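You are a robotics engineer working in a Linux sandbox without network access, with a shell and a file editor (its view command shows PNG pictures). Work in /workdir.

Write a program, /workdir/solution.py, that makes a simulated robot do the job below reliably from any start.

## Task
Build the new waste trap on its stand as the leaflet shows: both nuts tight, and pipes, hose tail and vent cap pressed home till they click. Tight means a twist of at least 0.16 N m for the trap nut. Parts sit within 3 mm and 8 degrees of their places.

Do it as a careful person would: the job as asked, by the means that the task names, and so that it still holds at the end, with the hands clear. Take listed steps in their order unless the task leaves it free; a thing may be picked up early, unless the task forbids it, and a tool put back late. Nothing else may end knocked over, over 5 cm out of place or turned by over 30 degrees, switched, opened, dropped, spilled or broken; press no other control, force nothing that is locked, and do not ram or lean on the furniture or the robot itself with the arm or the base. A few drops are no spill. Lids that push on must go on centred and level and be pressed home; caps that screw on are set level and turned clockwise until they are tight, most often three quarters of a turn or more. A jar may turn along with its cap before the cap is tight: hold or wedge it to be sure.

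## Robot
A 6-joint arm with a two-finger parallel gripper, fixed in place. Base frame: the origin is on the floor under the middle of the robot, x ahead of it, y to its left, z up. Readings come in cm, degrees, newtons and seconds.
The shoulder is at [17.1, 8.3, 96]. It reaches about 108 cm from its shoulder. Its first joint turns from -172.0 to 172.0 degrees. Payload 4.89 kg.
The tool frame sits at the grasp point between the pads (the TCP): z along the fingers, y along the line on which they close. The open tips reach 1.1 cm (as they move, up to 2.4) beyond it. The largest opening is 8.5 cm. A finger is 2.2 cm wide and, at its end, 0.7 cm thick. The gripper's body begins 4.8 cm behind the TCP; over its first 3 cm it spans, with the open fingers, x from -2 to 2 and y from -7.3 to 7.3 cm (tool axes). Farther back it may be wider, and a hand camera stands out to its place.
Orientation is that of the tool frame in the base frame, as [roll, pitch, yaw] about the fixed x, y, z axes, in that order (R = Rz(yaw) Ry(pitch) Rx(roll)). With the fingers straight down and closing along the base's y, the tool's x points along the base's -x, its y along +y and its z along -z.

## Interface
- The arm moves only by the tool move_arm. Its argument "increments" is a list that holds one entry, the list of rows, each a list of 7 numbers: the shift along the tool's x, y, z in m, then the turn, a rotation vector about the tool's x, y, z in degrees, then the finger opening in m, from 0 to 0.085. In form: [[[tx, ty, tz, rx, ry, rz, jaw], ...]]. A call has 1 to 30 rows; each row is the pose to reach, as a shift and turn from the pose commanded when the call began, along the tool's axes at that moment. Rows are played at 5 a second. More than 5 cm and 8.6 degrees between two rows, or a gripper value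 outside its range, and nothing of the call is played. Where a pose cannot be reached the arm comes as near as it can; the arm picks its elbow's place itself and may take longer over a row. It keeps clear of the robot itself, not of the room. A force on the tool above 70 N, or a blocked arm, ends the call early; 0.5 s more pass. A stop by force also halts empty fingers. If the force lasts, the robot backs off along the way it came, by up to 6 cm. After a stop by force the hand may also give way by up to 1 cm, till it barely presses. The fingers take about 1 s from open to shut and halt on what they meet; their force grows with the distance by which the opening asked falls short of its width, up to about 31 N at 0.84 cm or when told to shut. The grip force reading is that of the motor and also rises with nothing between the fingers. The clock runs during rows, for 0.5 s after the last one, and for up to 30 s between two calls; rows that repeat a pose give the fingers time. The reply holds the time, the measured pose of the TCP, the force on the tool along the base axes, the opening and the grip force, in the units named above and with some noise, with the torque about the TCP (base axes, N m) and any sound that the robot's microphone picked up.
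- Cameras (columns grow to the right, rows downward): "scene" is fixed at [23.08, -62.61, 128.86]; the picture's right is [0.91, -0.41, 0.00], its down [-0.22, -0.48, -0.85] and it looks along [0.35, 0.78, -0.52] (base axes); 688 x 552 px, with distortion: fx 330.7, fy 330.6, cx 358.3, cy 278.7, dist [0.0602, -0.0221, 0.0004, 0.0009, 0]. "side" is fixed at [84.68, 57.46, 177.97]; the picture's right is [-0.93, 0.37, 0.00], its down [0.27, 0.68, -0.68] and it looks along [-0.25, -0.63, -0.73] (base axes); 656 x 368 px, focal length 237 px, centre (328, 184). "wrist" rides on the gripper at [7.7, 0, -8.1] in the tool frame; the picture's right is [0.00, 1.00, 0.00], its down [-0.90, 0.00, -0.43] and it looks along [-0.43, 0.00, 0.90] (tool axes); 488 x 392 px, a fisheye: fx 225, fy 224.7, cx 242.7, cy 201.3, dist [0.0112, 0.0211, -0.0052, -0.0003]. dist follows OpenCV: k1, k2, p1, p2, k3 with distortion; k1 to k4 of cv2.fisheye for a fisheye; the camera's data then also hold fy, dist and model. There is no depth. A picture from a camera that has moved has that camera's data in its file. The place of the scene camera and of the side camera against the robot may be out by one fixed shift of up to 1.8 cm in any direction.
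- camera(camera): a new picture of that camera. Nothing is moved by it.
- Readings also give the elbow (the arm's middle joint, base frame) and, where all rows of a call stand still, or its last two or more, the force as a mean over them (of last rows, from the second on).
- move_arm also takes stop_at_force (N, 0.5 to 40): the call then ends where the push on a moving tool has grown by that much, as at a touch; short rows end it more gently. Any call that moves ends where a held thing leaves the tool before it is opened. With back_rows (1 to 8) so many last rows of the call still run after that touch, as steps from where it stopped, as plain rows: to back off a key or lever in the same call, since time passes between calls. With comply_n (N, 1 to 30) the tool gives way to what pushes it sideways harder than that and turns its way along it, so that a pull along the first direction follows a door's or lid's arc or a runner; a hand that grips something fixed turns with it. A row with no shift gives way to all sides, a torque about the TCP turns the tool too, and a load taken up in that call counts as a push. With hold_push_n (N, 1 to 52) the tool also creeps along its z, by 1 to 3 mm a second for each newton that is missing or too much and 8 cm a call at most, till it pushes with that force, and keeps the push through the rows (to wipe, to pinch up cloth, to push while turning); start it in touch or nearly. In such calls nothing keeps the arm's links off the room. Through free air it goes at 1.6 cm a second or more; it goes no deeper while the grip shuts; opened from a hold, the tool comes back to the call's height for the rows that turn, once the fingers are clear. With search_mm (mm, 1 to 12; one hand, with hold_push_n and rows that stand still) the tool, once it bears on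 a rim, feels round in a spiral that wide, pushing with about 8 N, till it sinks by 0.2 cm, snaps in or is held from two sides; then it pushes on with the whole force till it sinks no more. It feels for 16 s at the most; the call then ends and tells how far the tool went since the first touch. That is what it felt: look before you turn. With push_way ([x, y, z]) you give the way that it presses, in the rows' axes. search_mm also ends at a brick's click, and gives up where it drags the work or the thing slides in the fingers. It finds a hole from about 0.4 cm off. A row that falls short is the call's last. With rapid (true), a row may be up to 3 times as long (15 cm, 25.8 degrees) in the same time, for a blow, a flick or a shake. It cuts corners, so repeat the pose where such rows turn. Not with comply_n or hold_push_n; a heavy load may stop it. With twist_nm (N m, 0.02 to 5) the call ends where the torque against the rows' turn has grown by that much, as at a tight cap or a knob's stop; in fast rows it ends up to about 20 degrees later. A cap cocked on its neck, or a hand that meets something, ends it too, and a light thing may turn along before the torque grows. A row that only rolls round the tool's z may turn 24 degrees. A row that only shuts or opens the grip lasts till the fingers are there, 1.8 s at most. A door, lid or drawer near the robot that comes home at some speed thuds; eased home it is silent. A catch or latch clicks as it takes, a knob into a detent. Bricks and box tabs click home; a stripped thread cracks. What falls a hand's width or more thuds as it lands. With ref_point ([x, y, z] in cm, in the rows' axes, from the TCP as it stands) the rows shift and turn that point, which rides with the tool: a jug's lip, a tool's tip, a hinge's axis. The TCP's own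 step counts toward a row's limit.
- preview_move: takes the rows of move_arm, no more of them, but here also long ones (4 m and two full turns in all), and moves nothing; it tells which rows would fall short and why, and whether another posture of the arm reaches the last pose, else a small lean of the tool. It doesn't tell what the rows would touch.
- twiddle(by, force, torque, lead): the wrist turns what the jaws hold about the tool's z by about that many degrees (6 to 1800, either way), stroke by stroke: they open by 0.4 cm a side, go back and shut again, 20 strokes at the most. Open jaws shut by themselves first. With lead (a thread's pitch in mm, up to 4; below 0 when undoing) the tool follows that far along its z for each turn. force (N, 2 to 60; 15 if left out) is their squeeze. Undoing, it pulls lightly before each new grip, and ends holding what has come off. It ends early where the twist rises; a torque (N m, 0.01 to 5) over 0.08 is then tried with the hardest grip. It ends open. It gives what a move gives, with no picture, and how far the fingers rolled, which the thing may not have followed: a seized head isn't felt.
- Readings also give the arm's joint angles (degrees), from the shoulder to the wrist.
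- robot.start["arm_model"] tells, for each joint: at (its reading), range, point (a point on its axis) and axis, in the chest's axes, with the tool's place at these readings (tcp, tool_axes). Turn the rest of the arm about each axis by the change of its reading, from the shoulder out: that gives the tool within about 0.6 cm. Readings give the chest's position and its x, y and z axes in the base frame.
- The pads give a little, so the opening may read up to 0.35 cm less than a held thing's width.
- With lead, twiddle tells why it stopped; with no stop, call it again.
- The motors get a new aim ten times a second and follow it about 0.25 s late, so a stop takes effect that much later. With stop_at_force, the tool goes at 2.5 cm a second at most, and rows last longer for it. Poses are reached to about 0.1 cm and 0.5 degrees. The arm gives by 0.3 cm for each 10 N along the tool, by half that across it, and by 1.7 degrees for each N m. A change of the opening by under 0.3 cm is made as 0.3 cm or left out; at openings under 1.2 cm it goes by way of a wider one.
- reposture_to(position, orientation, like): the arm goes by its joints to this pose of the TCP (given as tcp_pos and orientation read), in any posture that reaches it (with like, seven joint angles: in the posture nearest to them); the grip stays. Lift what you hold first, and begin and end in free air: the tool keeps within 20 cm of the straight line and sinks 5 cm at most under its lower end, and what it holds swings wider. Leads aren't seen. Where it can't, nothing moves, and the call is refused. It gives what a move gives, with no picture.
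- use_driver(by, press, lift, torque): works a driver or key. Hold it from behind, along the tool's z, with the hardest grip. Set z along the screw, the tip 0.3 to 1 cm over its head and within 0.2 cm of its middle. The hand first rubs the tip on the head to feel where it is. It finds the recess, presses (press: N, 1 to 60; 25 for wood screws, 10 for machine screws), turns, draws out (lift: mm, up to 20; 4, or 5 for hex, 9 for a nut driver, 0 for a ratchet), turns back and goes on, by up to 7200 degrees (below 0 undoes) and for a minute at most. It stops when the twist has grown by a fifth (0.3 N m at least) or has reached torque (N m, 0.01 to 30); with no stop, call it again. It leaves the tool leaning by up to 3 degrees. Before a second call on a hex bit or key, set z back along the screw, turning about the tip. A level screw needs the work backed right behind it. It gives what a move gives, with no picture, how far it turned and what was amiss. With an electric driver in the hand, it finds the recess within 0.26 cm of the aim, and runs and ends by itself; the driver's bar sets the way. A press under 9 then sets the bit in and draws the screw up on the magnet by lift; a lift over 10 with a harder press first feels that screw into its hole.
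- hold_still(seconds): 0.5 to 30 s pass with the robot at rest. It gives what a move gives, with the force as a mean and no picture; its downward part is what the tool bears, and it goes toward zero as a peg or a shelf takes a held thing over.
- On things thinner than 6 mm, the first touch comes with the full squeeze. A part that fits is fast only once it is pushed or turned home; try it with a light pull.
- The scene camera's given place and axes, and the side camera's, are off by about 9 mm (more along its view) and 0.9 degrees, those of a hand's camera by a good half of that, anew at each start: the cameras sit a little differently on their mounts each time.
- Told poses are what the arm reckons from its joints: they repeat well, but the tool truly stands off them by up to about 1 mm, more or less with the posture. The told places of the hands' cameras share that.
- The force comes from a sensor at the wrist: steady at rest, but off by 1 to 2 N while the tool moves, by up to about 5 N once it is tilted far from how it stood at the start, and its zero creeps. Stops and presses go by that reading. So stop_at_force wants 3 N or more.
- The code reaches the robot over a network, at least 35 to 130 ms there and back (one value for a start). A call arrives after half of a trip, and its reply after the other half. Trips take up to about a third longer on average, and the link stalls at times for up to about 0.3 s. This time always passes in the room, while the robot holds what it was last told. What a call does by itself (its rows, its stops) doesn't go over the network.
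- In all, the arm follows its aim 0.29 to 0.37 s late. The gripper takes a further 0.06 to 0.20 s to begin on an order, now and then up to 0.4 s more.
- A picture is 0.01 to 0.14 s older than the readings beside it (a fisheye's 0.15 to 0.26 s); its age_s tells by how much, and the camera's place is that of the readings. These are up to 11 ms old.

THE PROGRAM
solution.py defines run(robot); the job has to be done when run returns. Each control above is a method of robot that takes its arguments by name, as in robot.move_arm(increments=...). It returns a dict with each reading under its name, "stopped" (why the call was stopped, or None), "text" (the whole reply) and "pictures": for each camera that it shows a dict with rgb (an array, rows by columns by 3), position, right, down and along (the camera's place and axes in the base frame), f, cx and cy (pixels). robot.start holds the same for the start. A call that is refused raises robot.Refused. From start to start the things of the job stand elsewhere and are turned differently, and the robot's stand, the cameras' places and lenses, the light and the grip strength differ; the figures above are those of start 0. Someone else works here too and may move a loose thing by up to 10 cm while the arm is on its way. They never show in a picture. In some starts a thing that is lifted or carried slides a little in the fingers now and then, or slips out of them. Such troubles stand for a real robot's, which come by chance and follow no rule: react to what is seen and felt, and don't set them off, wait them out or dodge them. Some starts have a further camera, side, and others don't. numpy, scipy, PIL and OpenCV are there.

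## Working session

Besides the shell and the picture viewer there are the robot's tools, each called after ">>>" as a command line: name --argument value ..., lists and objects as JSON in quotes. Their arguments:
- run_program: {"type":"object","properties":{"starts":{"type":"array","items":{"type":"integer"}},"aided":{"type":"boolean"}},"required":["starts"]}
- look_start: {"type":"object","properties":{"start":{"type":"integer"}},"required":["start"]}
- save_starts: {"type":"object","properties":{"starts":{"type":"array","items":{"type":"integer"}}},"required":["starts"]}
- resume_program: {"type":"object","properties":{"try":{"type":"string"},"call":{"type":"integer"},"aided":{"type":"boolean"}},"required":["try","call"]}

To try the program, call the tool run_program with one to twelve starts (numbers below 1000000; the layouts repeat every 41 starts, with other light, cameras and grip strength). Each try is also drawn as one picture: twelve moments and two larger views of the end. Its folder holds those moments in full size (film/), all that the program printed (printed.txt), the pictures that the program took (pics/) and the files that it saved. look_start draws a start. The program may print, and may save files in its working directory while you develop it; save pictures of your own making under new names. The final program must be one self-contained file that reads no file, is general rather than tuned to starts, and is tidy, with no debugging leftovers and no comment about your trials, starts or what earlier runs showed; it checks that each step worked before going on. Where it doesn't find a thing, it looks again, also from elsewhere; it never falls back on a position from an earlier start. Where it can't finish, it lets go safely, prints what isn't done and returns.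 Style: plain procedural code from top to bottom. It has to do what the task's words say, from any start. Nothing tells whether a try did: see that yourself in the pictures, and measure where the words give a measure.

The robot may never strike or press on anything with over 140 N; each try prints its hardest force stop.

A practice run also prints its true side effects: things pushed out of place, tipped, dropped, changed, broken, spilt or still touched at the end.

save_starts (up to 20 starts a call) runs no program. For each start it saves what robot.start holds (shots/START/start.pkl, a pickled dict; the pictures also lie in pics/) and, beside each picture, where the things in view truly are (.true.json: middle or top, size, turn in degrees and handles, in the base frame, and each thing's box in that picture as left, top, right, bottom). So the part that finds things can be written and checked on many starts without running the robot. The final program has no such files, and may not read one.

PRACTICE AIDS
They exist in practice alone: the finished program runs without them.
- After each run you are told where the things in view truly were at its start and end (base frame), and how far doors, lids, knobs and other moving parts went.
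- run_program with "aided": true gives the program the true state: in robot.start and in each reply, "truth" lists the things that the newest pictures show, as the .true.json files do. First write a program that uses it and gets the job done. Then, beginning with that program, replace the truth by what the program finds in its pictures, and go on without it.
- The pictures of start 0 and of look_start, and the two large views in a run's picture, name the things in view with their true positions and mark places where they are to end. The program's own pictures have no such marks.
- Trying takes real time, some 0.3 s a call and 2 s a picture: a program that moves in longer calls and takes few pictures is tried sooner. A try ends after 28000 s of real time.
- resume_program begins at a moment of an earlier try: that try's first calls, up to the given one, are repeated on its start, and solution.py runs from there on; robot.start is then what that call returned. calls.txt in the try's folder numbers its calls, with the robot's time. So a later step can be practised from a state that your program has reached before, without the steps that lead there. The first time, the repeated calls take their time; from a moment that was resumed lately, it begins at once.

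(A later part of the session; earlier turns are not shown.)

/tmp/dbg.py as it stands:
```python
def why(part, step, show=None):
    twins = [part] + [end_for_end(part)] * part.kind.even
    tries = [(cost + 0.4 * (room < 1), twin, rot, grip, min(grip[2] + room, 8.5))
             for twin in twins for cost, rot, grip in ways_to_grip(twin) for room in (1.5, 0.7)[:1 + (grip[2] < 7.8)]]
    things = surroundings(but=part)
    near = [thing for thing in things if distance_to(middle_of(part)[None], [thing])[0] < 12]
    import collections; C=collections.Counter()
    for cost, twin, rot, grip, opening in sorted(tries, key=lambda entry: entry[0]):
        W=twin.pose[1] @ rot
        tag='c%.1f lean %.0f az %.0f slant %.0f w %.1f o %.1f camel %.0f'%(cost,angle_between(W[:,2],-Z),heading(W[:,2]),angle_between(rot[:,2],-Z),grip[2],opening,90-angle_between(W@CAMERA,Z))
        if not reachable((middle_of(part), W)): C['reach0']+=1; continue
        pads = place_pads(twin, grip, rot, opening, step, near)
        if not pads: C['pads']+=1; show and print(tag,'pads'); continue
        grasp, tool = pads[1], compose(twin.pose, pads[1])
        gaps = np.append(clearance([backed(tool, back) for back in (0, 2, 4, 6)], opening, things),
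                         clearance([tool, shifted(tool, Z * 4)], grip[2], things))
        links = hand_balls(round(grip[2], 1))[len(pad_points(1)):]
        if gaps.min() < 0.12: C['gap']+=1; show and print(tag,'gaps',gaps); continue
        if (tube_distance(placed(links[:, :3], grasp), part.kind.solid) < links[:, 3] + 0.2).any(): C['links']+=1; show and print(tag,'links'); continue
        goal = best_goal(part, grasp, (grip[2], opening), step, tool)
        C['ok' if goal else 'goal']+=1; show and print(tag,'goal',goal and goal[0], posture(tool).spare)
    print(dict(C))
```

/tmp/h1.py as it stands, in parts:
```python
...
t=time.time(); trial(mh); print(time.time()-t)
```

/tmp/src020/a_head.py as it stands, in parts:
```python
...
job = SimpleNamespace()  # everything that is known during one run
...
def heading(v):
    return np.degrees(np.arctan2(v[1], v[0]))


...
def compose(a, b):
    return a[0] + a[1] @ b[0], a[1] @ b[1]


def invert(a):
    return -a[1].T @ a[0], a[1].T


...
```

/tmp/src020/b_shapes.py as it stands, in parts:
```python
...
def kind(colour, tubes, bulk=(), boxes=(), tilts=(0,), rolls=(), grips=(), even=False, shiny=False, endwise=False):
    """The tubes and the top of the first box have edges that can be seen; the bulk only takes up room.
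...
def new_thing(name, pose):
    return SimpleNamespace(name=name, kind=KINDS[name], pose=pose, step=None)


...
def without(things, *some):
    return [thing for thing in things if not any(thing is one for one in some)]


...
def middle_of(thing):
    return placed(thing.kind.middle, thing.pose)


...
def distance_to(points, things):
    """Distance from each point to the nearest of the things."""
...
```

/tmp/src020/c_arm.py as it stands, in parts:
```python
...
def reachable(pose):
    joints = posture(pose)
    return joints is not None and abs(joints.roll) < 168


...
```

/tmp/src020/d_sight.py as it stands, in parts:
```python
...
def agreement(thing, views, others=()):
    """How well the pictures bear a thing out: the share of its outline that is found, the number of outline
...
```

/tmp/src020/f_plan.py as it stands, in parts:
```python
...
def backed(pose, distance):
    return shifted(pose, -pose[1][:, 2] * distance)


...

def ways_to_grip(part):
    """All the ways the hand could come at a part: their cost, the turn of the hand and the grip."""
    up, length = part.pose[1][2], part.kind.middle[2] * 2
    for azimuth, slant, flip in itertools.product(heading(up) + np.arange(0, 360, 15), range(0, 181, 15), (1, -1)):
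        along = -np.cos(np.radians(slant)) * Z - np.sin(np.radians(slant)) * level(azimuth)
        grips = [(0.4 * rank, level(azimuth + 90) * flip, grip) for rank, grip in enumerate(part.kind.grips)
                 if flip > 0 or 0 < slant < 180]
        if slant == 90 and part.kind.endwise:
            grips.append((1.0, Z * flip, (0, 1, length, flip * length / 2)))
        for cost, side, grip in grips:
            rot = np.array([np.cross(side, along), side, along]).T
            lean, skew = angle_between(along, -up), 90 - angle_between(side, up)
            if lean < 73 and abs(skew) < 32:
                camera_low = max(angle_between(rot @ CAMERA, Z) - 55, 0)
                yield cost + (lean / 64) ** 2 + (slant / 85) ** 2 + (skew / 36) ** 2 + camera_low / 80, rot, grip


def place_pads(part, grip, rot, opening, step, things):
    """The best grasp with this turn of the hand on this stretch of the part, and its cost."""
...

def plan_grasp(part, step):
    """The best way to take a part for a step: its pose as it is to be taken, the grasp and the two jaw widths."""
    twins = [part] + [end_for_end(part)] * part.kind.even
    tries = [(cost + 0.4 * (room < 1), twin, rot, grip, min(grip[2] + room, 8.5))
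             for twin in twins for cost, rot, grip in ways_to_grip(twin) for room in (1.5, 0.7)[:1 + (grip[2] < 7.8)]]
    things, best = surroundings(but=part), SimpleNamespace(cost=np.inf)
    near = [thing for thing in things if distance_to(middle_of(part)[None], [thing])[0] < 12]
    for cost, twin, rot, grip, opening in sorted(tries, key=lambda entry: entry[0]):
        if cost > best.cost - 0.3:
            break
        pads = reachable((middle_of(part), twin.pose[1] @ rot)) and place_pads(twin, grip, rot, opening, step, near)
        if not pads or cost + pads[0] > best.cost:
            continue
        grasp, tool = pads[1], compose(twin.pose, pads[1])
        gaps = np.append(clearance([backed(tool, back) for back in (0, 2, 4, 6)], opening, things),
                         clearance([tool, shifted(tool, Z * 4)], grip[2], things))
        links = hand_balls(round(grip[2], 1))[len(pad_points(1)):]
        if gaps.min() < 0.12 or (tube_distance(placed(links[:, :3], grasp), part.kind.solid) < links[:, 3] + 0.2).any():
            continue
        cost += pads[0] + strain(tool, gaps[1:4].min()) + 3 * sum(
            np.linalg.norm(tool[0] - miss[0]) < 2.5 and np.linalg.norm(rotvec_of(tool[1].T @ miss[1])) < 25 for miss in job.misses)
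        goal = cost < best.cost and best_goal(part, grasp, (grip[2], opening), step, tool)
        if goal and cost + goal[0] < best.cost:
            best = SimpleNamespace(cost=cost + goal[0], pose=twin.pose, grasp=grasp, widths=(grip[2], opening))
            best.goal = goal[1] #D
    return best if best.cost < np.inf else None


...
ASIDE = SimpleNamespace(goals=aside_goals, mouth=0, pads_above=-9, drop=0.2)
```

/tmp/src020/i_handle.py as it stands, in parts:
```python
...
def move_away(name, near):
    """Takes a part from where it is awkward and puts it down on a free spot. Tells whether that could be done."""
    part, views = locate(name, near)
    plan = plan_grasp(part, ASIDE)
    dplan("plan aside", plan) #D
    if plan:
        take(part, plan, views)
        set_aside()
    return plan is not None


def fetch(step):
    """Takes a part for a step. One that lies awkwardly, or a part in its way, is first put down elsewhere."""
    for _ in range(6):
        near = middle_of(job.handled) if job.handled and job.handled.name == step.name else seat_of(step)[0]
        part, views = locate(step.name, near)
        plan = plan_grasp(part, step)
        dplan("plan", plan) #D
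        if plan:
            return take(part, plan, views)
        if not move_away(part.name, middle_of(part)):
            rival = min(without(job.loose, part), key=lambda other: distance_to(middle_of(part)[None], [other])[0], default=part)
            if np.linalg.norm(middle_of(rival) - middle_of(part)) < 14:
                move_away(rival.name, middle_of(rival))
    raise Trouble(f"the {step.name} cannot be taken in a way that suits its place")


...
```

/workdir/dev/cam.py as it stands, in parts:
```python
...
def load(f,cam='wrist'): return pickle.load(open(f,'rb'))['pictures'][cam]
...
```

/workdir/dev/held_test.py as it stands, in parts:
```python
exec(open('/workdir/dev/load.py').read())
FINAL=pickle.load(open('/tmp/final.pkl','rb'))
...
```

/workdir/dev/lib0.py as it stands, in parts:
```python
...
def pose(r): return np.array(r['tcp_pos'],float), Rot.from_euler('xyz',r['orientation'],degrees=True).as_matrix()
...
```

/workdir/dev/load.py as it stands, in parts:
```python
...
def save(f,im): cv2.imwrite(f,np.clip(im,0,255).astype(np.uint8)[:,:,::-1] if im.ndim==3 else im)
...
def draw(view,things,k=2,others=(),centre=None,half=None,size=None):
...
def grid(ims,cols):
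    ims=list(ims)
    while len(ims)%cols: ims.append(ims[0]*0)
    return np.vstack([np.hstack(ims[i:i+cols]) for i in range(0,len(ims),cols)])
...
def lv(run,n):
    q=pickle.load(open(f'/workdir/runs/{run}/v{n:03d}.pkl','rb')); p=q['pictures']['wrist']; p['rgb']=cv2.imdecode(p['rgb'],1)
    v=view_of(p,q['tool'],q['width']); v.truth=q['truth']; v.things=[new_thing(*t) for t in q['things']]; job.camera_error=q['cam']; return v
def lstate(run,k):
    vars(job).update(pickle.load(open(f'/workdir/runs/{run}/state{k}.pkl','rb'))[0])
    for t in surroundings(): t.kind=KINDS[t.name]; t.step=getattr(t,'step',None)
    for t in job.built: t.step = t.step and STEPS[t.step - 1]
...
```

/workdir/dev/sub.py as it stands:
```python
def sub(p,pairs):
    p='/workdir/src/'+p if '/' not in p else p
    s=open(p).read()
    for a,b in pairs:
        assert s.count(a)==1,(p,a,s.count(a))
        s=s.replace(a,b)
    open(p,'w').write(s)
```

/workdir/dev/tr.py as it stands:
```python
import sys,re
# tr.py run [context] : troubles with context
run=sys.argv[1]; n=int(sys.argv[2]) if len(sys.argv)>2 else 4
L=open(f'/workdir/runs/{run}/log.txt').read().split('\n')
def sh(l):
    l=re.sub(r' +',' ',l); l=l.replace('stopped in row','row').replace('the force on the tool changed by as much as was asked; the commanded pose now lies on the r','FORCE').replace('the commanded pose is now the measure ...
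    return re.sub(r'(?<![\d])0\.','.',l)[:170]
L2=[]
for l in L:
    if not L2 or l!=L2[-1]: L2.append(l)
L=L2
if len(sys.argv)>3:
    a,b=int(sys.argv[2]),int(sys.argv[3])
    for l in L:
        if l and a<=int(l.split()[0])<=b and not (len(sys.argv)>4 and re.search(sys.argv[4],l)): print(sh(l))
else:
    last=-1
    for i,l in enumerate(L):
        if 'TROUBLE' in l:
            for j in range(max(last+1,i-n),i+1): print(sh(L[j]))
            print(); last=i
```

```bash
cd /workdir; cat > /tmp/q.py <<'E'
exec(open('/workdir/dev/load.py').read()); s=open('/tmp/dbg.py').read().replace("reachable((middle_of(part), W))","reachable(backed((middle_of(part), W),4))").replace("show and print(tag,'pads')","0").replace("show and print(tag,'gaps',gaps)","gaps.min()>-0.7 and print(tag,'gaps',gaps)")
exec(s)
lstate('020_start40',203)
b=[p for p in job.loose if p.name=='bowl'][0]
v=lv('020_start40',58)
b.pose=[t for t in v.things if t.name=='bowl'][0].pose
why(b,ASIDE,1)
s=open('/workdir/src/f_plan.py').read().replace("np.arange(0, 360, 15), range(0, 181, 15)","np.arange(0, 360, 7.5), np.arange(0, 181, 7.5)")
exec(s)
why(b,ASIDE,1)
E
python3 /tmp/q.py | cut -c1-130
```

```text
c2.2 lean 32 az 7 slant 90 w 3.2 o 4.7 camel 78 goal 2.62061214140017 1.070768202676561
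c2.6 lean 32 az 7 slant 90 w 3.2 o 3.9 camel 78 goal 2.6320513161761427 1.070768202676561
c2.9 lean 35 az 34 slant 90 w 5.8 o 7.3 camel 14 gaps [0.1  1.74 2.81 3.71 0.1  4.1 ]
c3.1 lean 49 az -12 slant 105 w 3.2 o 4.7 camel 77 goal 4.055531563665211 0.953786761619881
c3.1 lean 32 az 7 slant 90 w 3.2 o 4.7 camel 15 goal 2.2605597915732374 1.0327749192955906
c3.3 lean 35 az 34 slant 90 w 5.8 o 6.5 camel 14 gaps [0.1  1.74 2.81 3.71 0.1  4.1 ]
c3.3 lean 35 az 34 slant 90 w 3.2 o 4.7 camel 14 gaps [-0.27  0.7   1.48  2.65 -0.27  3.47]
c3.5 lean 49 az -12 slant 105 w 3.2 o 3.9 camel 77 goal 4.055531563665211 0.953786761619881
c3.5 lean 32 az 7 slant 90 w 3.2 o 3.9 camel 15 goal 2.2719989797164515 1.0327749192955906
c3.7 lean 35 az 34 slant 90 w 3.2 o 3.9 camel 14 gaps [-0.27  0.7   1.48  2.65 -0.27  3.47]
{'reach0': 380, 'gap': 74, 'ok': 6, 'pads': 10}
c2.1 lean 39 az 7 slant 97 w 5.8 o 7.3 camel 85 goal 2.8068733510971278 0.9183557879941873
c2.1 lean 40 az 19 slant 97 w 5.8 o 7.3 camel 82 gaps [-0.4   0.75  2.18  3.59 -0.4   2.72]
c2.2 lean 32 az 7 slant 90 w 3.2 o 4.7 camel 78 goal 2.62061214140017 1.070768202676561
c2.5 lean 39 az 7 slant 97 w 5.8 o 6.5 camel 85 goal 2.8068733510971278 0.9183557879941873
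c2.5 lean 39 az 7 slant 97 w 3.2 o 4.7 camel 85 goal 3.065618941879281 2.7985882054034192
c2.5 lean 40 az 19 slant 97 w 5.8 o 6.5 camel 82 gaps [-0.4   0.75  2.18  3.59 -0.4   2.72]
c2.5 lean 40 az 19 slant 97 w 3.2 o 4.7 camel 82 gaps [-0.2   1.03  2.39  3.28 -0.2   2.55]
c2.5 lean 40 az -4 slant 97 w 3.2 o 4.7 camel 82 goal 2.9605975424180366 1.4308538661977508
c2.6 lean 32 az 7 slant 90 w 3.2 o 3.9 camel 78 goal 2.6320513161761427 1.070768202676561
c2.6 lean 47 az 17 slant 105 w 5.8 o 7.3 camel 83 gaps [-0.65 -0.1   0.96  2.34 -0.65  0.68]
c2.9 lean 39 az 7 slant 97 w 3.2 o 3.9 camel 85 goal 3.065618941879281 2.7985882054034192
c2.9 lean 35 az 34 slant 90 w 5.8 o 7.3 camel 14 gaps [0.1  1.74 2.81 3.71 0.1  4.1 ]
c2.9 lean 40 az 19 slant 97 w 3.2 o 3.9 camel 82 gaps [-0.2   1.03  2.35  3.28 -0.2   2.55]
c2.9 lean 40 az -4 slant 97 w 3.2 o 3.9 camel 82 goal 2.9605975424180366 1.4308538661977508
c3.0 lean 47 az 17 slant 105 w 5.8 o 6.5 camel 83 gaps [-0.65 -0.1   0.96  2.34 -0.65  0.68]
c3.0 lean 47 az -3 slant 105 w 3.2 o 4.7 camel 83 gaps [-0.59  0.37  1.67  3.19 -0.59  3.4 ]
c3.0 lean 47 az 17 slant 105 w 3.2 o 4.7 camel 83 goal 4.064615696029644 4.890359179598917
c3.1 lean 49 az -12 slant 105 w 3.2 o 4.7 camel 77 goal 4.055531563665211 0.953786761619881
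c3.1 lean 32 az 7 slant 90 w 3.2 o 4.7 camel 15 goal 2.2605597915732374 1.0327749192955906
c3.2 lean 39 az 7 slant 97 w 5.8 o 7.3 camel 7 goal 2.008156191349269 0.896453984745591
c3.2 lean 32 az 21 slant 90 w 3.2 o 4.7 camel 15 goal 2.2401361163408864 2.1761049670884915
c3.2 lean 40 az 19 slant 97 w 5.8 o 7.3 camel 7 gaps [-0.39  0.76  2.19  3.4  -0.39  2.74]
c3.3 lean 35 az 34 slant 90 w 5.8 o 6.5 camel 14 gaps [0.1  1.74 2.81 3.71 0.1  4.1 ]
c3.3 lean 35 az 34 slant 90 w 3.2 o 4.7 camel 14 gaps [-0.27  0.7   1.48  2.65 -0.27  3.47]
c3.4 lean 47 az -3 slant 105 w 3.2 o 3.9 camel 83 gaps [-0.59  0.37  1.67  3.18 -0.59  3.4 ]
c3.4 lean 47 az 17 slant 105 w 3.2 o 3.9 camel 83 goal 4.064615696029644 4.890359179598917
c3.5 lean 49 az -12 slant 105 w 3.2 o 3.9 camel 77 goal 4.055531563665211 0.953786761619881
c3.5 lean 32 az 7 slant 90 w 3.2 o 3.9 camel 15 goal 2.2719989797164515 1.0327749192955906
c3.6 lean 39 az 7 slant 97 w 5.8 o 6.5 camel 7 goal 2.008156191349269 0.896453984745591
c3.6 lean 39 az 7 slant 97 w 3.2 o 4.7 camel 7 goal 2.235932065588017 2.77697507122366
c3.6 lean 32 az 21 slant 90 w 3.2 o 3.9 camel 15 goal 2.2515753044841005 2.1761049670884915
c3.6 lean 40 az 19 slant 97 w 5.8 o 6.5 camel 7 gaps [-0.39  0.76  2.19  3.4  -0.39  2.74]
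c3.6 lean 40 az 19 slant 97 w 3.2 o 4.7 camel 7 gaps [-0.15  0.63  1.64  3.18 -0.15  2.64]
c3.6 lean 40 az -4 slant 97 w 3.2 o 4.7 camel 7 goal 2.216211931095752 1.4516046252224584
c3.7 lean 35 az 34 slant 90 w 3.2 o 3.9 camel 14 gaps [-0.27  0.7   1.48  2.65 -0.27  3.47]
c4.0 lean 39 az 7 slant 97 w 3.2 o 3.9 camel 7 goal 2.244687179646223 2.77697507122366
c4.0 lean 40 az 19 slant 97 w 3.2 o 3.9 camel 7 gaps [-0.15  0.63  1.64  3.18 -0.15  2.64]
c4.0 lean 40 az -4 slant 97 w 3.2 o 3.9 camel 7 goal 2.2249670451539583 1.4516046252224584
{'reach0': 1770, 'gap': 242, 'ok': 22, 'pads': 76}
```

```bash
cd /workdir; python3 - <<'E'
exec(open('/workdir/dev/sub.py').read())
sub('f_plan.py',[
('''def ways_to_grip(part):
    """All the ways the hand could come at a part: their cost, the turn of the hand and the grip."""
    up, length = part.pose[1][2], part.kind.middle[2] * 2
    for azimuth, slant, flip in itertools.product(heading(up) + np.arange(0, 360, 15), range(0, 181, 15), (1, -1)):
''','''def ways_to_grip(part, pitch):
    """The ways the hand could come at a part, pitch degrees apart: their cost, the turn of the hand and the grip."""
    up, length = part.pose[1][2], part.kind.middle[2] * 2
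    azimuths, slants = heading(up) + np.arange(0, 360, pitch), np.arange(0, 181, pitch)
    for azimuth, slant, flip in itertools.product(azimuths, slants, (1, -1)):
'''),
('def plan_grasp(part, step):','def plan_grasp(part, step, pitch=15):'),
('''    tries = [(cost + 0.4 * (room < 1), twin, rot, grip, min(grip[2] + room, 8.5))
             for twin in twins for cost, rot, grip in ways_to_grip(twin) for room in (1.5, 0.7)[:1 + (grip[2] < 7.8)]]
''','''    tries = [(cost + 0.4 * (room < 1), twin, rot, grip, min(grip[2] + room, 8.5)) for twin in twins
             for cost, rot, grip in ways_to_grip(twin, pitch) for room in (1.5, 0.7)[:1 + (grip[2] < 7.8)]]
'''),
('''        pads = reachable((middle_of(part), twin.pose[1] @ rot)) and place_pads(twin, grip, rot, opening, step, near)
''','''        within = reachable(backed((middle_of(part), twin.pose[1] @ rot), 4))
        pads = within and place_pads(twin, grip, rot, opening, step, near)
'''),
])
sub('i_handle.py',[
('''    plan = plan_grasp(part, ASIDE)
''','''    plan = plan_grasp(part, ASIDE) or plan_grasp(part, ASIDE, 6)
'''),
('''        if not move_away(part.name, middle_of(part)):
            rival = min(without(job.loose, part), key=lambda other: distance_to(middle_of(part)[None], [other])[0], default=part)
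            if np.linalg.norm(middle_of(rival) - middle_of(part)) < 14:
                move_away(rival.name, middle_of(rival))
''','''        spot = middle_of(part)
        nearby = [other for other in job.loose if np.linalg.norm(middle_of(other) - spot) < 14]
        nearby.sort(key=lambda other: (other is not part, distance_to(spot[None], [other])[0]))
        if not any(move_away(other.name, middle_of(other)) for other in nearby[:3]):
            break
'''),
])
E
for s in 28 24 20 36; do echo "#### $s"; python3 dev/tr.py 020_start$s 5 | cut -c1-150; done
```

```text
#### 28
 455 v62 before grasp .78 129
 455 v62 final inlet pipe [85.65 28.12 76.7 ] tilt 84.6 sh .88 n 466 m 87 ERR [-.05 .02 -.1 ] tilt 85 yaw -122.0
 462 v62 grip inlet pipe 5.20 5.12
 464 v63 held [-.05 .06 -.02] [-.03 -1.02 .26] sh .85 n 111 ERR [-.02 .03 -.09] tilt 85 yaw -122.0
 465 v63 > row 3: the held thing left the tool;  [80.56 28.73 95.78] [ .4 .2 -.8]
 467 v63 TROUBLE the inlet pipe slipped out of the fingers

 974 v132 short [-.02 -.02 .13] [-.1 .2 6.7]
 974 v133 held [ .2 .03 -.36] [-.21 -.44 .54] sh .84 n 42 ERR [ .3 -.07 -.12] tilt 1 yaw 108.0
 989 v135 built .57 461.00 [87.99 11.12 85.91] -.07
 989 v135 inspect hose tail [87.25 22.06 92.45] tilt 1.6 sh .92 n 108 m 35 ERR [-.05 -.04 -.25] tilt 2 yaw 107.0
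 989 v135 off [-.68 .14 -.1 ] 1.56
 989 v135 TROUBLE the hose tail does not sit in its place

 1306 v185 peck [. . .]
 1312 v185 > row 18: FORCE [87.89 6.14 97.02] [ 1.3 . -.9]
 1312 v185 short [.05 .06 1.08] [ 1.3 . -.9]
 1314 v185 short [ .04 .06 -.04] [ 1.5 -.1 6.7]
 1314 v186 held [ .34 .07 -.21] [ .4 -58.81 .56] sh .84 n 51 ERR [.17 .28 .05] tilt 1 yaw -131.0
 1314 v186 TROUBLE a pose is out of reach

 1380 v195 before grasp .55 61
 1380 v195 final vent cap [ 81.01 -22.58 76.19] tilt .5 sh .55 n 186 m -1 ERR [ .01 .02 -.41] tilt 0 yaw -151.0
 1385 v195 grip vent cap 3.50 3.47
 1387 v196 held [-.04 -.01 -.04] [.14 .77 .01] sh .90 n 44 ERR [ .03 .06 -.44] tilt 0 yaw -151.0
 1390 v196 > row 5: the held thing left the tool;  heard: thud [84.98 -5.81 96.21] [ .7 -.4 -.7]
 1392 v196 TROUBLE the vent cap slipped out of the fingers

#### 24
 837 v117 short [-.09 .14 .03] [-.2 3.4 6.5]
 837 v118 held [-.01 . . ] [-.2 -.19 -.19] sh .75 n 68 ERR [.08 .06 .04] tilt 0 yaw -106.0
 851 v120 built .66 567.00 [83.06 6.1 85.94] -.04
 851 v120 inspect hose tail [83.07 17.19 92.46] tilt 1.7 sh .86 n 111 m 38 ERR [-.03 -.01 -.24] tilt 2 yaw -106.0
 851 v120 off [ .05 .33 -.15] 1.66
 851 v120 TROUBLE the hose tail does not sit in its place

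#### 20
 755 v113 plan 2.49 lean 0/90 (2.86 4.36) tcp [-1.64 -. 2.15] cam el -44
 757 v114 before grasp .84 71
 757 v114 final hose tail [ 77.9 -43.52 76.39] tilt 90.0 sh .86 n 235 m 45 ERR [ . .08 -.11] tilt 90 yaw 65.0
 763 v114 grip hose tail 2.86 2.84
 765 v115 held [.05 .02 .05] [-.01 1.26 .17] sh .81 n 47 ERR [-.04 .12 -.16] tilt 90 yaw 65.0
 765 v115 TROUBLE the hose tail lies in the fingers in a way that does not suit its place

#### 36
 753 v82 short [-.09 .28 3.15] [-.1 2.3 5.8]
 754 v82 peck [ .15 -.26 . ]
 758 v82 > row 6: FORCEo [83.31 -4.72 98.68] [. 2.8 1.4]
 758 v82 short [ .09 -.17 3.22] [. 2.8 1.4]
 759 v82 short [ .09 -.17 3.21] [-.3 3.2 5.6]
 761 v82 TROUBLE the outlet tee does not go into its place

 1107 v125 off [-. .02 -.08] .70
 1107 v125 ===== vent float call 541 real 2274
 1115 v127 review vent float [ 87.79 -12.14 76.16] tilt .0 sh .87 n 82 m 26 ERR [ .19 .06 -.14] tilt 0 yaw -136.0
 1115 v127 plan .93 lean 15/15 (2.00 3.50) tcp [ .01 -.03 4.09] cam el 31
 1125 v128 before grasp .29 41
 1125 v128 TROUBLE the vent float has been moved

 1413 v174 off [ .06 -.05 .01] .45
 1413 v174 ===== bowl call 705 real 2725
 1424 v176 review bowl [95.9 32.65 76.17] tilt 61.4 sh .67 n 273 m 70 ERR [ .2 .15 -.33] tilt 59 yaw -152.0
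 1424 v176 plan 4.24 lean 32/90 (5.78 7.28) tcp [-1.21 .11 2.85] cam el -44
 1430 v177 before grasp .39 128
 1430 v177 TROUBLE the bowl has been moved

 1485 v186 before grasp .65 126
 1485 v186 final bowl [95.73 32.55 76.39] tilt 58.9 sh .78 n 380 m 80 ERR [ .03 .05 -.11] tilt 59 yaw -152.0
 1492 v186 grip bowl 5.78 5.81
 1494 v187 held [-.06 .05 -.02] [ .01 -.82 -.12] sh .61 n 76 ERR [ .06 -. -.07] tilt 59 yaw -152.0
 1498 v187 > row 5: the held thing left the tool;  heard: thud [ 95.59 32.95 104.1 ] [.7 . .2]
 1499 v187 TROUBLE the bowl slipped out of the fingers
```

```bash
cd /workdir; python3 dev/tr.py 020_start28 915 1375 'peck|> row|built' | cut -c1-140 | head -90
```

```text
 916 v122 held [-.02 -.03 . ] [ .37 -1.08 .03] sh .91 n 18 ERR [ .02 -.02 -.22] tilt 1 yaw 77.0
 916 v122 aim [ .03 -.02 . ] [-.02 -.04 5.44]
 918 v123 held [ .04 -.01 .03] [ .14 .28 -. ] sh .99 n 17 ERR [-.03 -.04 -.29] tilt 2 yaw 77.0
 918 v123 aim [-. .01 . ] [ .01 -.05 2.17]
 922 v123 > row 11: FORCE [88.04 6.33 97.35] [ 1.6 -.2 -.5]
 922 v123 short [ .05 -.04 1.03] [ 1.6 -.2 -.5]
 924 v123 short [ .03 -.01 -.04] [ 2. -.1 1. ]
 924 v124 held [-.04 . -.03] [-.06 -.43 -. ] sh .93 n 8 ERR [ .03 -. -.28] tilt 2 yaw 77.0
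 936 v126 inspect vent float [87.96 6.41 93.51] tilt 1.6 sh .83 n 53 m 13 ERR [-.04 .01 -.19] tilt 0 yaw 77.0
 936 v126 off [-.01 .03 -.03] 1.55
 936 v126 ===== hose tail call 487 real 1743
 944 v128 review hose tail [ 82.25 -14.87 76.38] tilt 90.0 sh .83 n 137 m 44 ERR [-.05 .03 -.22] tilt 90 yaw 90.0
 944 v128 plan 1.86 lean 15/75 (2.86 4.36) tcp [-1.68 .05 2.42] cam el -29
 947 v129 before grasp .69 86
 947 v129 final hose tail [ 82.25 -14.88 76.38] tilt 90.0 sh .77 n 223 m 42 ERR [-.05 .02 -.22] tilt 90 yaw 90.0
 953 v129 grip hose tail 2.86 2.88
 955 v130 held [-.33 -.05 .37] [ .21 -3.55 .07] sh .82 n 58 ERR [ .2 -. -.66] tilt 90 yaw 90.0
 963 v131 held [.07 .03 .07] [ .19 2.93 -.97] sh .71 n 57 ERR [ .6 -.25 -.01] tilt 4 yaw 108.0
 963 v131 aim [.06 .02 . ] [-.02 -.02 6.04]
 965 v132 held [.02 .01 .01] [-.03 .31 -.06] sh .75 n 59 ERR [ .66 -.25 -. ] tilt 1 yaw 108.0
 965 v132 aim [.04 .06 . ] [ .07 -. 3.04]
 968 v132 > row 6: FORCEo [85.9 22.43 94.75] [-.6 .1 .9]
 968 v132 short [-.01 .04 2.34] [-.6 .1 .9]
 970 v132 > None heard: pop [85.91 22.39 94.25] [-.7 .4 -.5]
 970 v132 short [-.01 -. 1.84] [-.7 .4 -.5]
 972 v132 short [-.02 -. .44] [-.8 .1 -.5]
 974 v132 short [-.02 -.02 .13] [-.1 .2 6.7]
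 974 v133 held [ .2 .03 -.36] [-.21 -.44 .54] sh .84 n 42 ERR [ .3 -.07 -.12] tilt 1 yaw 108.0
 989 v135 inspect hose tail [87.25 22.06 92.45] tilt 1.6 sh .92 n 108 m 35 ERR [-.05 -.04 -.25] tilt 2 yaw 107.0
 989 v135 off [-.68 .14 -.1 ] 1.56
 989 v135 TROUBLE the hose tail does not sit in its place
 1001 v138 review hose tail [87.26 22.07 92.47] tilt 1.7 sh .88 n 157 m 22 ERR [-.04 -.03 -.23] tilt 2 yaw 107.0
 1015 v141 check vent float [87.97 6.43 93.56] tilt .4 sh .80 n 74 m 11 ERR [-.03 .03 -.14] tilt 0 yaw 77.0
 1015 v141 check check valve [87.97 21.75 90.85] tilt .0 sh .00 n 2 m -0 
 1044 v146 turn inlet pipe m 97 yaw error -6.15 ERR [-.04 -.1 -.23] tilt 2 yaw -84.0
 1052 v146 grip inlet pipe 5.20 5.15
 1071 v149 turn inlet pipe m 75 yaw error -.59 ERR [-.01 -.09 -.23] tilt 2 yaw -89.0
 1082 v152 turn outlet tee m 189 yaw error .14 ERR [-.02 .04 -.15] tilt 0 yaw -89.0
 1090 v152 > row 9: FORCEo [87.94 15.56 94.3 ] [ 1.2 -.8 1.4]
 1090 v152 touch [-.08 -.04 -.31]
 1094 v152 > None heard: snap [87.96 15.53 94.17] [-1.8 -3. 26.6]
 1123 v157 turn inlet pipe m 81 yaw error -.64 ERR [-. -.01 -.13] tilt 0 yaw -89.0
 1134 v160 turn outlet tee m 179 yaw error -.95 ERR [ .02 .02 -.15] tilt 0 yaw -89.0
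 1134 v160 ===== hose tail call 600 real 2043
 1142 v162 review hose tail [88.02 21.81 92.29] tilt 2.8 sh .70 n 116 m 17 ERR [ .02 .01 -.41] tilt 0 yaw 101.0
 1142 v162 plan .28 lean 3/0 (2.86 4.36) tcp [ . -. 3.49] cam el 46
 1144 v163 before grasp .84 57
 1144 v163 final hose tail [88.02 21.81 92.26] tilt 2.2 sh .78 n 171 m 22 ERR [ .02 .01 -.44] tilt 0 yaw 101.0
 1150 v163 > None heard: pop [88.05 21.81 93.27] [ 1.1 -.3 .2]
 1150 v163 grip hose tail 2.86 2.85
 1152 v163 > None heard: snap [88. 21.83 97.2 ] [ .8 -.5 -.6]
 1152 v164 held [-.1 .04 -.09] [-.27 -1.41 -.05] sh .87 n 39 ERR [ .08 -.09 -.43] tilt 0 yaw 101.0
 1155 v165 held [.03 .01 .03] [ .1 .48 -.01] sh .88 n 38 ERR [-.02 -.14 -.38] tilt 1 yaw 27.0
 1155 v165 aim [ .01 -.03 . ] [.01 .01 6.26]
 1158 v166 held [-.01 -. -. ] [-.33 .11 -.01] sh .74 n 39 ERR [-. -.12 -.37] tilt 1 yaw 27.0
 1158 v166 aim [ .03 -.01 -. ] [.05 .02 2.97]
 1163 v166 > row 19: FORCE [87.98 21.83 94.23] [ .8 -.6 .9]
 1163 v166 short [.02 .01 .72] [ .8 -.6 .9]
 1165 v166 short [-.01 -.01 .69] [.1 .1 7.3]
 1170 v166 > row 6: FORCEo [88.05 21.85 94.25] [ .7 -.9 . ]
 1170 v166 short [.04 .03 .74] [ .7 -.9 . ]
 1171 v166 short [.01 .01 .7 ] [ .8 -.1 5.5]
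 1175 v166 > row 6: FORCEo [88.09 21.81 94.27] [ 1. -.6 -.2]
 1175 v166 short [ .1 -.03 .76] [ 1. -.6 -.2]
 1177 v166 short [ .08 -.04 .74] [-.3 -.8 6.7]
 1181 v166 > row 4: FORCEo [87.86 21.88 94.35] [ 1.8 -1. .2]
 1181 v166 short [-.15 .06 .84] [ 1.8 -1. .2]
 1183 v166 short [-.08 . .74] [ 2.5 -.9 6.4]
 1187 v166 > row 6: FORCEo [87.98 21.91 94.27] [ .7 -.3 .4]
 1187 v166 short [.02 .09 .76] [ .7 -.3 .4]
 1189 v166 short [.01 .06 .73] [ .2 -.6 6.7]
 1195 v166 short [ .01 -.06 -.18] [ 1.1 -.3 2.8]
 1195 v167 held [ .01 -.01 .01] [ .06 -.41 .01] sh .83 n 38 ERR [-. -.1 -.43] tilt 1 yaw 27.0
 1206 v169 inspect hose tail [88. 21.78 92.52] tilt .3 sh .80 n 111 m 34 ERR [ . -.02 -.28] tilt 0 yaw 26.0
 1206 v169 off [ .06 -.01 -.04] .28
 1212 v169 > row 9: FORCEo [87.94 21.82 97.61] [1.5 .1 1.1]
 1212 v169 touch [-.06 .05 -.33]
 1216 v169 > None heard: snap [87.89 21.8 97.48] [-.1 -.1 25.3]
 1228 v171 inspect hose tail [87.96 21.76 92.43] tilt .2 sh .91 n 109 m 40 ERR [-.04 -.04 -.17] tilt 0 yaw 26.0
 1228 v171 off [-. -.02 -.13] .20
 1255 v176 turn inlet pipe m 166 yaw error -.34 ERR [ .01 -.01 -.13] tilt 0 yaw -90.0
 1266 v179 turn outlet tee m 176 yaw error -.12 ERR [-. .02 -.15] tilt 0 yaw -89.0
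 1266 v179 ===== vent cap call 681 real 2292
 1280 v181 review vent cap [96.14 -3.71 76.48] tilt .0 sh .79 n 124 m 19 ERR [-.06 -.01 -.12] tilt 0 yaw -131.0
 1280 v181 plan .24 lean 15/15 (3.50 5.00) tcp [-.12 -.27 3.48] cam el 61
 1293 v182 before grasp .80 55
 1293 v182 final vent cap [96.15 -3.68 76.48] tilt .0 sh .82 n 179 m 16 ERR [-.05 .02 -.12] tilt 0 yaw -131.0
 1298 v182 grip vent cap 3.50 3.47
 1300 v183 held [.04 .01 .03] [-.2 .1 -.06] sh .65 n 45 ERR [-.04 .05 -.21] tilt 0 yaw -131.0
 1304 v184 held [-.01 .01 -. ] [ .17 -.13 .04] sh .77 n 45 ERR [-.01 .08 -.16] tilt 1 yaw -131.0
```

```bash
cd /workdir; python3 dev/tr.py 020_start24 800 1020 'peck|built' | cut -c1-140 | head -60
```

```text
 800 v115 held [-.03 .03 -.03] [-.06 .67 .09] sh .83 n 65 ERR [ . .01 -.07] tilt 90 yaw -47.0
 808 v116 held [-.05 . -.03] [ .41 -.43 .41] sh .77 n 66 ERR [ . .01 -.02] tilt 1 yaw -106.0
 808 v116 aim [ .03 .02 -. ] [-.07 .01 6.06]
 810 v117 held [.02 .01 .02] [-.08 .01 -.04] sh .75 n 67 ERR [.03 .02 .04] tilt 0 yaw -106.0
 810 v117 aim [ .04 .02 -. ] [-.02 . 3.03]
 815 v117 > row 17: FORCE [82.43 15.58 94.53] [-.5 2. 1.7]
 815 v117 short [.08 . 1.08] [-.5 2. 1.7]
 817 v117 short [.07 .01 1.07] [-1.2 2.5 8. ]
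 822 v117 > row 6: FORCEo [82.42 15.54 94.52] [-.3 2.4 2.1]
 822 v117 short [ .07 -.02 1.08] [-.3 2.4 2.1]
 823 v117 short [ .07 -.01 1.06] [-.9 2.1 7.1]
 828 v117 > row 6: FORCEo [82.42 15.59 94.53] [.3 2.1 2.1]
 828 v117 short [.07 .03 1.09] [.3 2.1 2.1]
 829 v117 short [.06 .04 1.07] [-1.6 3.6 7.7]
 834 v117 > row 6: FORCEo [82.33 15.63 94.44] [.4 1.8 .7]
 834 v117 short [-.01 .07 1. ] [.4 1.8 .7]
 836 v117 short [-.05 .05 .36] [.6 2.2 .8]
 837 v117 > None heard: pop [82.27 15.71 93.48] [-.2 3.4 6.5]
 837 v117 short [-.09 .14 .03] [-.2 3.4 6.5]
 837 v118 held [-.01 . . ] [-.2 -.19 -.19] sh .75 n 68 ERR [.08 .06 .04] tilt 0 yaw -106.0
 851 v120 inspect hose tail [83.07 17.19 92.46] tilt 1.7 sh .86 n 111 m 38 ERR [-.03 -.01 -.24] tilt 2 yaw -106.0
 851 v120 off [ .05 .33 -.15] 1.66
 851 v120 TROUBLE the hose tail does not sit in its place
 868 v123 review hose tail [83.06 17.2 92.47] tilt 2.2 sh .88 n 177 m 27 ERR [-.04 -. -.23] tilt 2 yaw -106.0
 881 v126 check vent float [83.06 1.48 93.57] tilt .6 sh .85 n 73 m 12 ERR [-.04 -.02 -.13] tilt 0 yaw 2.0
 881 v126 check check valve [83.05 16.81 90.95] tilt .0 sh .00 n 5 m -1 ERR [ .05 -.29 -.05] tilt 178 yaw -123.0
 909 v131 turn inlet pipe m 110 yaw error -.66 ERR [-.06 -.14 -.2 ] tilt 2 yaw -89.0
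 920 v134 turn outlet tee m 215 yaw error .19 ERR [-.01 -.01 -.12] tilt 0 yaw -90.0
 928 v134 > row 8: FORCEo [83.13 10.55 94.39] [.7 .5 .8]
 928 v134 touch [ .04 -.07 -.24]
 930 v134 > None heard: snap [83.14 10.51 94.21] [-.4 -1.6 15.7]
 971 v139 turn inlet pipe m 101 yaw error -.37 ERR [-.02 -.02 -.1 ] tilt 0 yaw -89.0
 982 v142 turn outlet tee m 206 yaw error .28 ERR [ .01 .02 -.12] tilt 0 yaw -90.0
 982 v142 ===== hose tail call 514 real 1740
 990 v144 review hose tail [83.09 16.83 92.41] tilt 2.3 sh .87 n 119 m 32 ERR [-.01 .03 -.29] tilt 0 yaw -107.0
 990 v144 plan .17 lean 2/0 (2.86 4.36) tcp [ . -. 3.49] cam el 46
 992 v145 before grasp .84 59
 992 v145 final hose tail [83.07 16.84 92.47] tilt 1.3 sh .87 n 175 m 36 ERR [-.03 .04 -.23] tilt 0 yaw -107.0
 998 v145 grip hose tail 2.86 2.88
 1000 v146 held [-.02 .05 -.03] [ .48 -1.69 -.02] sh .95 n 40 ERR [-.02 -.01 -.19] tilt 0 yaw -107.0
 1002 v147 held [.02 .01 .01] [-.26 -.53 -.02] sh .83 n 40 ERR [ .04 .01 -.22] tilt 1 yaw -137.0
 1002 v147 aim [.01 .02 . ] [ .09 -.03 6.17]
 1005 v148 held [-. -.02 -. ] [-.15 .06 . ] sh .87 n 40 ERR [ .01 .06 -.29] tilt 1 yaw -137.0
 1005 v148 aim [-.01 . -. ] [-.04 .02 3. ]
 1012 v148 > row 26: FORCE [83.04 16.84 93.46] [.4 .9 1.1]
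 1012 v148 short [-.01 .02 -.13] [.4 .9 1.1]
 1012 v149 held [-. .02 -.01] [ .11 -.45 -.01] sh .88 n 38 ERR [ .07 -.02 -.21] tilt 1 yaw -137.0
```

```bash
cd /workdir; python3 dev/tr.py 020_start36 560 1110 'peck|built|> row' | cut -c1-130 | awk '/short/{c++; if(c%6) next} {print}' | head -80
```

```text
 562 v74 inspect inlet pipe [83.18 8.01 87.58] tilt .3 sh .94 n 308 m 77 ERR [ .08 .01 -.02] tilt 0 yaw -91.0
 562 v74 off [-.04 -.02 -.15] .28
 562 v74 ===== outlet tee call 271 real 1065
 572 v76 review outlet tee [ 72.9 -21.11 77.13] tilt 89.6 sh .80 n 294 m 57 ERR [ .1 -.01 .03] tilt 90 yaw 134.0
 572 v76 review hose tail [ 85.32 -26.29 76.5 ] tilt 90.0 sh .83 n 134 m 51 ERR [ .12 -.09 -.1 ] tilt 90 yaw 16.0
 572 v76 plan 2.37 lean 30/60 (2.80 4.30) tcp [-.05 1.41 11.39] cam el 74
 580 v77 before grasp .70 99
 580 v77 final outlet tee [ 72.89 -21.1 77.13] tilt 89.6 sh .78 n 393 m 51 ERR [ .09 -. .03] tilt 90 yaw 134.0
 587 v77 grip outlet tee 2.80 2.81
 589 v78 held [ .08 -.11 .75] [ 3.61 9.8 -1.25] sh .88 n 66 ERR [-.17 -.11 -.67] tilt 90 yaw 135.0
 596 v79 held [-.13 -. -.14] [ .13 -.76 .18] sh .67 n 68 ERR [-.17 .33 -.24] tilt 9 yaw 179.0
 596 v79 aim [-.04 -.06 -. ] [-.03 -.26 7.62]
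 599 v80 held [-.01 -.01 -.01] [.27 .37 .32] sh .77 n 63 ERR [-.21 .32 -.3 ] tilt 9 yaw 179.0
 599 v80 aim [-.01 -.07 -. ] [-.1 -.08 4.35]
 603 v80 > row 11: FORCE [83.17 -4.41 98.65] [. 2.4 1.5]
 610 v80 > row 6: FORCEo [83.21 -4.49 98.66] [.5 2.1 1.4]
 616 v80 > row 6: FORCEo [83.28 -4.44 98.68] [-.3 2. 1.6]
 618 v80 short [.14 .02 3.2 ] [-1. 2.3 5.3]
 622 v80 > row 6: FORCEo [83.13 -4.44 98.65] [-.2 2.3 1.5]
 629 v80 > row 6: FORCEo [83.21 -4.4 98.67] [.3 1.9 1.1]
 635 v80 > row 6: FORCEo [83.17 -4.48 98.69] [. 2.3 .9]
 637 v80 short [-.04 -.07 3.2 ] [.1 2.8 5.7]
 642 v80 > row 6: FORCEo [83.13 -4.41 98.65] [.4 1.8 1.2]
 648 v80 > row 6: FORCEo [83.2 -4.54 98.66] [.6 2.5 1.4]
 653 v81 held [ .05 -.07 .03] [.15 .11 .71] sh .81 n 66 ERR [-.24 .3 -.24] tilt 9 yaw 178.0
 653 v81 aim [-.01 -.07 -. ] [-.18 -.02 4.4 ]
 658 v81 > row 11: FORCE [83.19 -4.5 98.67] [.3 2.2 1.6]
 660 v81 short [ .04 -.03 3.19] [. 2.5 5.6]
 664 v81 > row 6: FORCEo [83.29 -4.45 98.68] [.3 1.8 2. ]
 671 v81 > row 6: FORCEo [83.45 -4.54 98.68] [.1 2.2 1.7]
 677 v81 > row 6: FORCEo [83.06 -4.43 98.66] [.3 2.4 1.4]
 679 v81 short [-.22 .09 3.18] [.6 2.7 5.9]
 684 v81 > row 6: FORCEo [83.27 -4.33 98.67] [.1 1.8 1.4]
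 690 v81 > row 6: FORCEo [83.15 -4.64 98.7 ] [.3 2.1 1.6]
 697 v81 > row 7: FORCEo [83.09 -4.31 98.65] [.1 2.8 1.5]
 698 v81 short [-.1 .23 3.18] [-.4 2.9 5.5]
 703 v81 > row 6: FORCEo [83.29 -4.69 98.69] [.2 2.3 1.6]
 708 v82 held [-.03 .03 -.02] [-.4 -.15 .13] sh .86 n 64 ERR [-.24 .35 -.24] tilt 9 yaw 179.0
 708 v82 aim [-.03 -.09 -. ] [ .01 -.1 4.42]
 712 v82 > row 11: FORCE [83.12 -4.52 98.68] [.4 2.3 1.4]
 719 v82 > row 6: FORCEo [83.18 -4.45 98.64] [.8 2. 1.7]
 721 v82 short [-.03 -.03 3.16] [.6 2.5 5.9]
 725 v82 > row 5: FORCEo [83.46 -4.56 98.72] [-.4 2.2 1.4]
 732 v82 > row 7: FORCEo [82.89 -4.4 98.69] [.3 2.1 1.4]
 738 v82 > row 6: FORCEo [83.32 -4.28 98.66] [.4 1.8 1.5]
 740 v82 short [.09 .27 3.17] [-.8 2.2 7.6]
 745 v82 > row 5: FORCEo [83. -4.77 98.71] [.6 2.3 1.8]
 751 v82 > row 6: FORCEo [83.06 -4.18 98.63] [-.4 2.1 1.3]
 758 v82 > row 6: FORCEo [83.31 -4.72 98.68] [. 2.8 1.4]
 759 v82 short [ .09 -.17 3.21] [-.3 3.2 5.6]
 761 v82 TROUBLE the outlet tee does not go into its place
 763 v82 aside .01 [ 77.25 -16.95 75.07] .00
 776 v82 > row 9: FORCEo [ 77.12 -17.9 86.95] [.1 2.8 1.6]
 801 v85 review outlet tee [ 75.87 -17.12 80.18] tilt 21.4 sh .22 n 378 m -0 ERR [13.57 -2.82 .98] tilt 170 yaw 3.0
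 821 v88 ===== outlet tee call 417 real 1618
 839 v92 search check valve [ 80.11 -29. 76.33] tilt .0 sh .76 n 178 m 15 ERR [ .11 -. -.07] tilt 0 yaw 139.0
 839 v92 search vent float [ 87.7 -12.11 76.16] tilt .0 sh .94 n 186 m 28 ERR [ .1 .09 -.14] tilt 0 yaw -136.0
 839 v92 search strainer [73.95 33.64 76.87] tilt .0 sh .88 n 252 m 87 ERR [ .05 .04 -.13] tilt 0 yaw -84.0
 839 v92 search hose tail [ 85.32 -26.29 76.5 ] tilt 90.0 sh .84 n 351 m 57 ERR [ .12 -.09 -.1 ] tilt 90 yaw 16.0
 839 v92 search vent cap [ 82.18 -37.74 76.61] tilt .0 sh .93 n 183 m 34 ERR [.08 .06 .01] tilt 0 yaw 72.0
 839 v92 search gasket [68.18 24.52 76.42] tilt .0 sh .82 n 453 m 61 ERR [ .08 .02 -.08] tilt 0 yaw -90.0
 839 v92 search bowl [95.79 32.54 76.36] tilt 59.7 sh .72 n 728 m 76 ERR [ .09 .04 -.14] tilt 59 yaw -152.0
 839 v92 search outlet tee [ 62.39 -14.31 79.04] tilt 169.9 sh .87 n 468 m 95 ERR [ .09 -.01 -.16] tilt 170 yaw 3.0
 859 v94 review outlet tee [ 62.41 -14.28 79.08] tilt 170.2 sh .93 n 240 m 85 ERR [ .11 .02 -.12] tilt 170 yaw 3.0
 859 v94 plan None
 869 v96 review outlet tee [ 62.42 -14.26 79.11] tilt 170.1 sh .87 n 256 m 90 ERR [ .12 .04 -.09] tilt 170 yaw 3.0
 869 v96 plan aside 6.04 lean 68/75 (4.20 5.70) tcp [-1.21 -.95 4.19] cam el 29
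 906 v97 before grasp .72 130
 906 v97 final outlet tee [ 62.41 -14.26 79.13] tilt 169.9 sh .82 n 389 m 74 ERR [ .11 .04 -.07] tilt 170 yaw 3.0
 912 v97 grip outlet tee 4.20 4.17
 914 v98 held [ .02 .03 -.01] [.83 1.67 .23] sh .69 n 127 ERR [ .03 .06 -.05] tilt 170 yaw 3.0
 914 v98 aside 2.19 [ 74.76 -20.69 76.01] 30.00
 932 v98 > row 7: FORCEo [ 74.74 -19.92 80.45] [.1 3.6 1.5]
 949 v100 review outlet tee [ 76.24 -17.07 80.22] tilt 42.5 sh .23 n 247 m -0 ERR [ 1.94 -3.27 3.12] tilt 90 yaw 22.0
 949 v100 refound outlet tee [ 74.4 -13.79 77.16] tilt 89.6 sh .83 n 282 m 57 ERR [.1 .01 .06] tilt 90 yaw 22.0
 957 v102 review outlet tee [ 74.39 -13.77 77.13] tilt 90.0 sh .87 n 286 m 42 ERR [.09 .03 .03] tilt 90 yaw 22.0
 957 v102 plan 1.64 lean 45/45 (2.80 4.30) tcp [-. -.95 11.92] cam el 1
 961 v103 before grasp .82 133
 961 v103 final outlet tee [ 74.38 -13.77 77.12] tilt 89.8 sh .85 n 416 m 58 ERR [.08 .03 .02] tilt 90 yaw 22.0
 967 v103 grip outlet tee 2.80 2.81
```

```bash
cd /workdir; cat > /tmp/q.py <<'E'
exec(open('/workdir/dev/load.py').read())
lstate('020_start36',271)
ims=[]
for n in (78,80):
    v=lv('020_start36',n); v0=lv('020_start36',78)
    tee0=[t for t in v0.things if t.name=='outlet tee'][0]
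    hold=compose(invert(v0.tool),tee0.pose)
    a=new_thing('outlet tee',compose(v.tool,hold))
    v1=lv('020_start36',79); hold1=compose(invert(v1.tool),[t for t in v1.things if t.name=='outlet tee'][0].pose)
    v=lv('020_start36',n)
    b=new_thing('outlet tee',compose(v.tool,hold1))
    others=[t for t in v.things if t.name!='outlet tee']
    for t in (a,b):
        print(n,agreement(t,[v],others))
        ims.append(draw(v,[t],centre=middle_of(a),half=7,size=450))
save('/tmp/a.png',grid(ims,2))
E
python3 /tmp/q.py
```

```text
78 (np.float64(0.46367945509075015), np.int64(45), np.float64(-9.136188951090057))
78 (np.float64(0.880293721257958), np.int64(66), np.float64(50.50397313329523))
80 (np.float64(0.6205838321010773), np.int64(44), np.float64(20.902619719260063))
80 (np.float64(0.24962819406746423), np.int64(62), np.float64(2.4656881252739))
```

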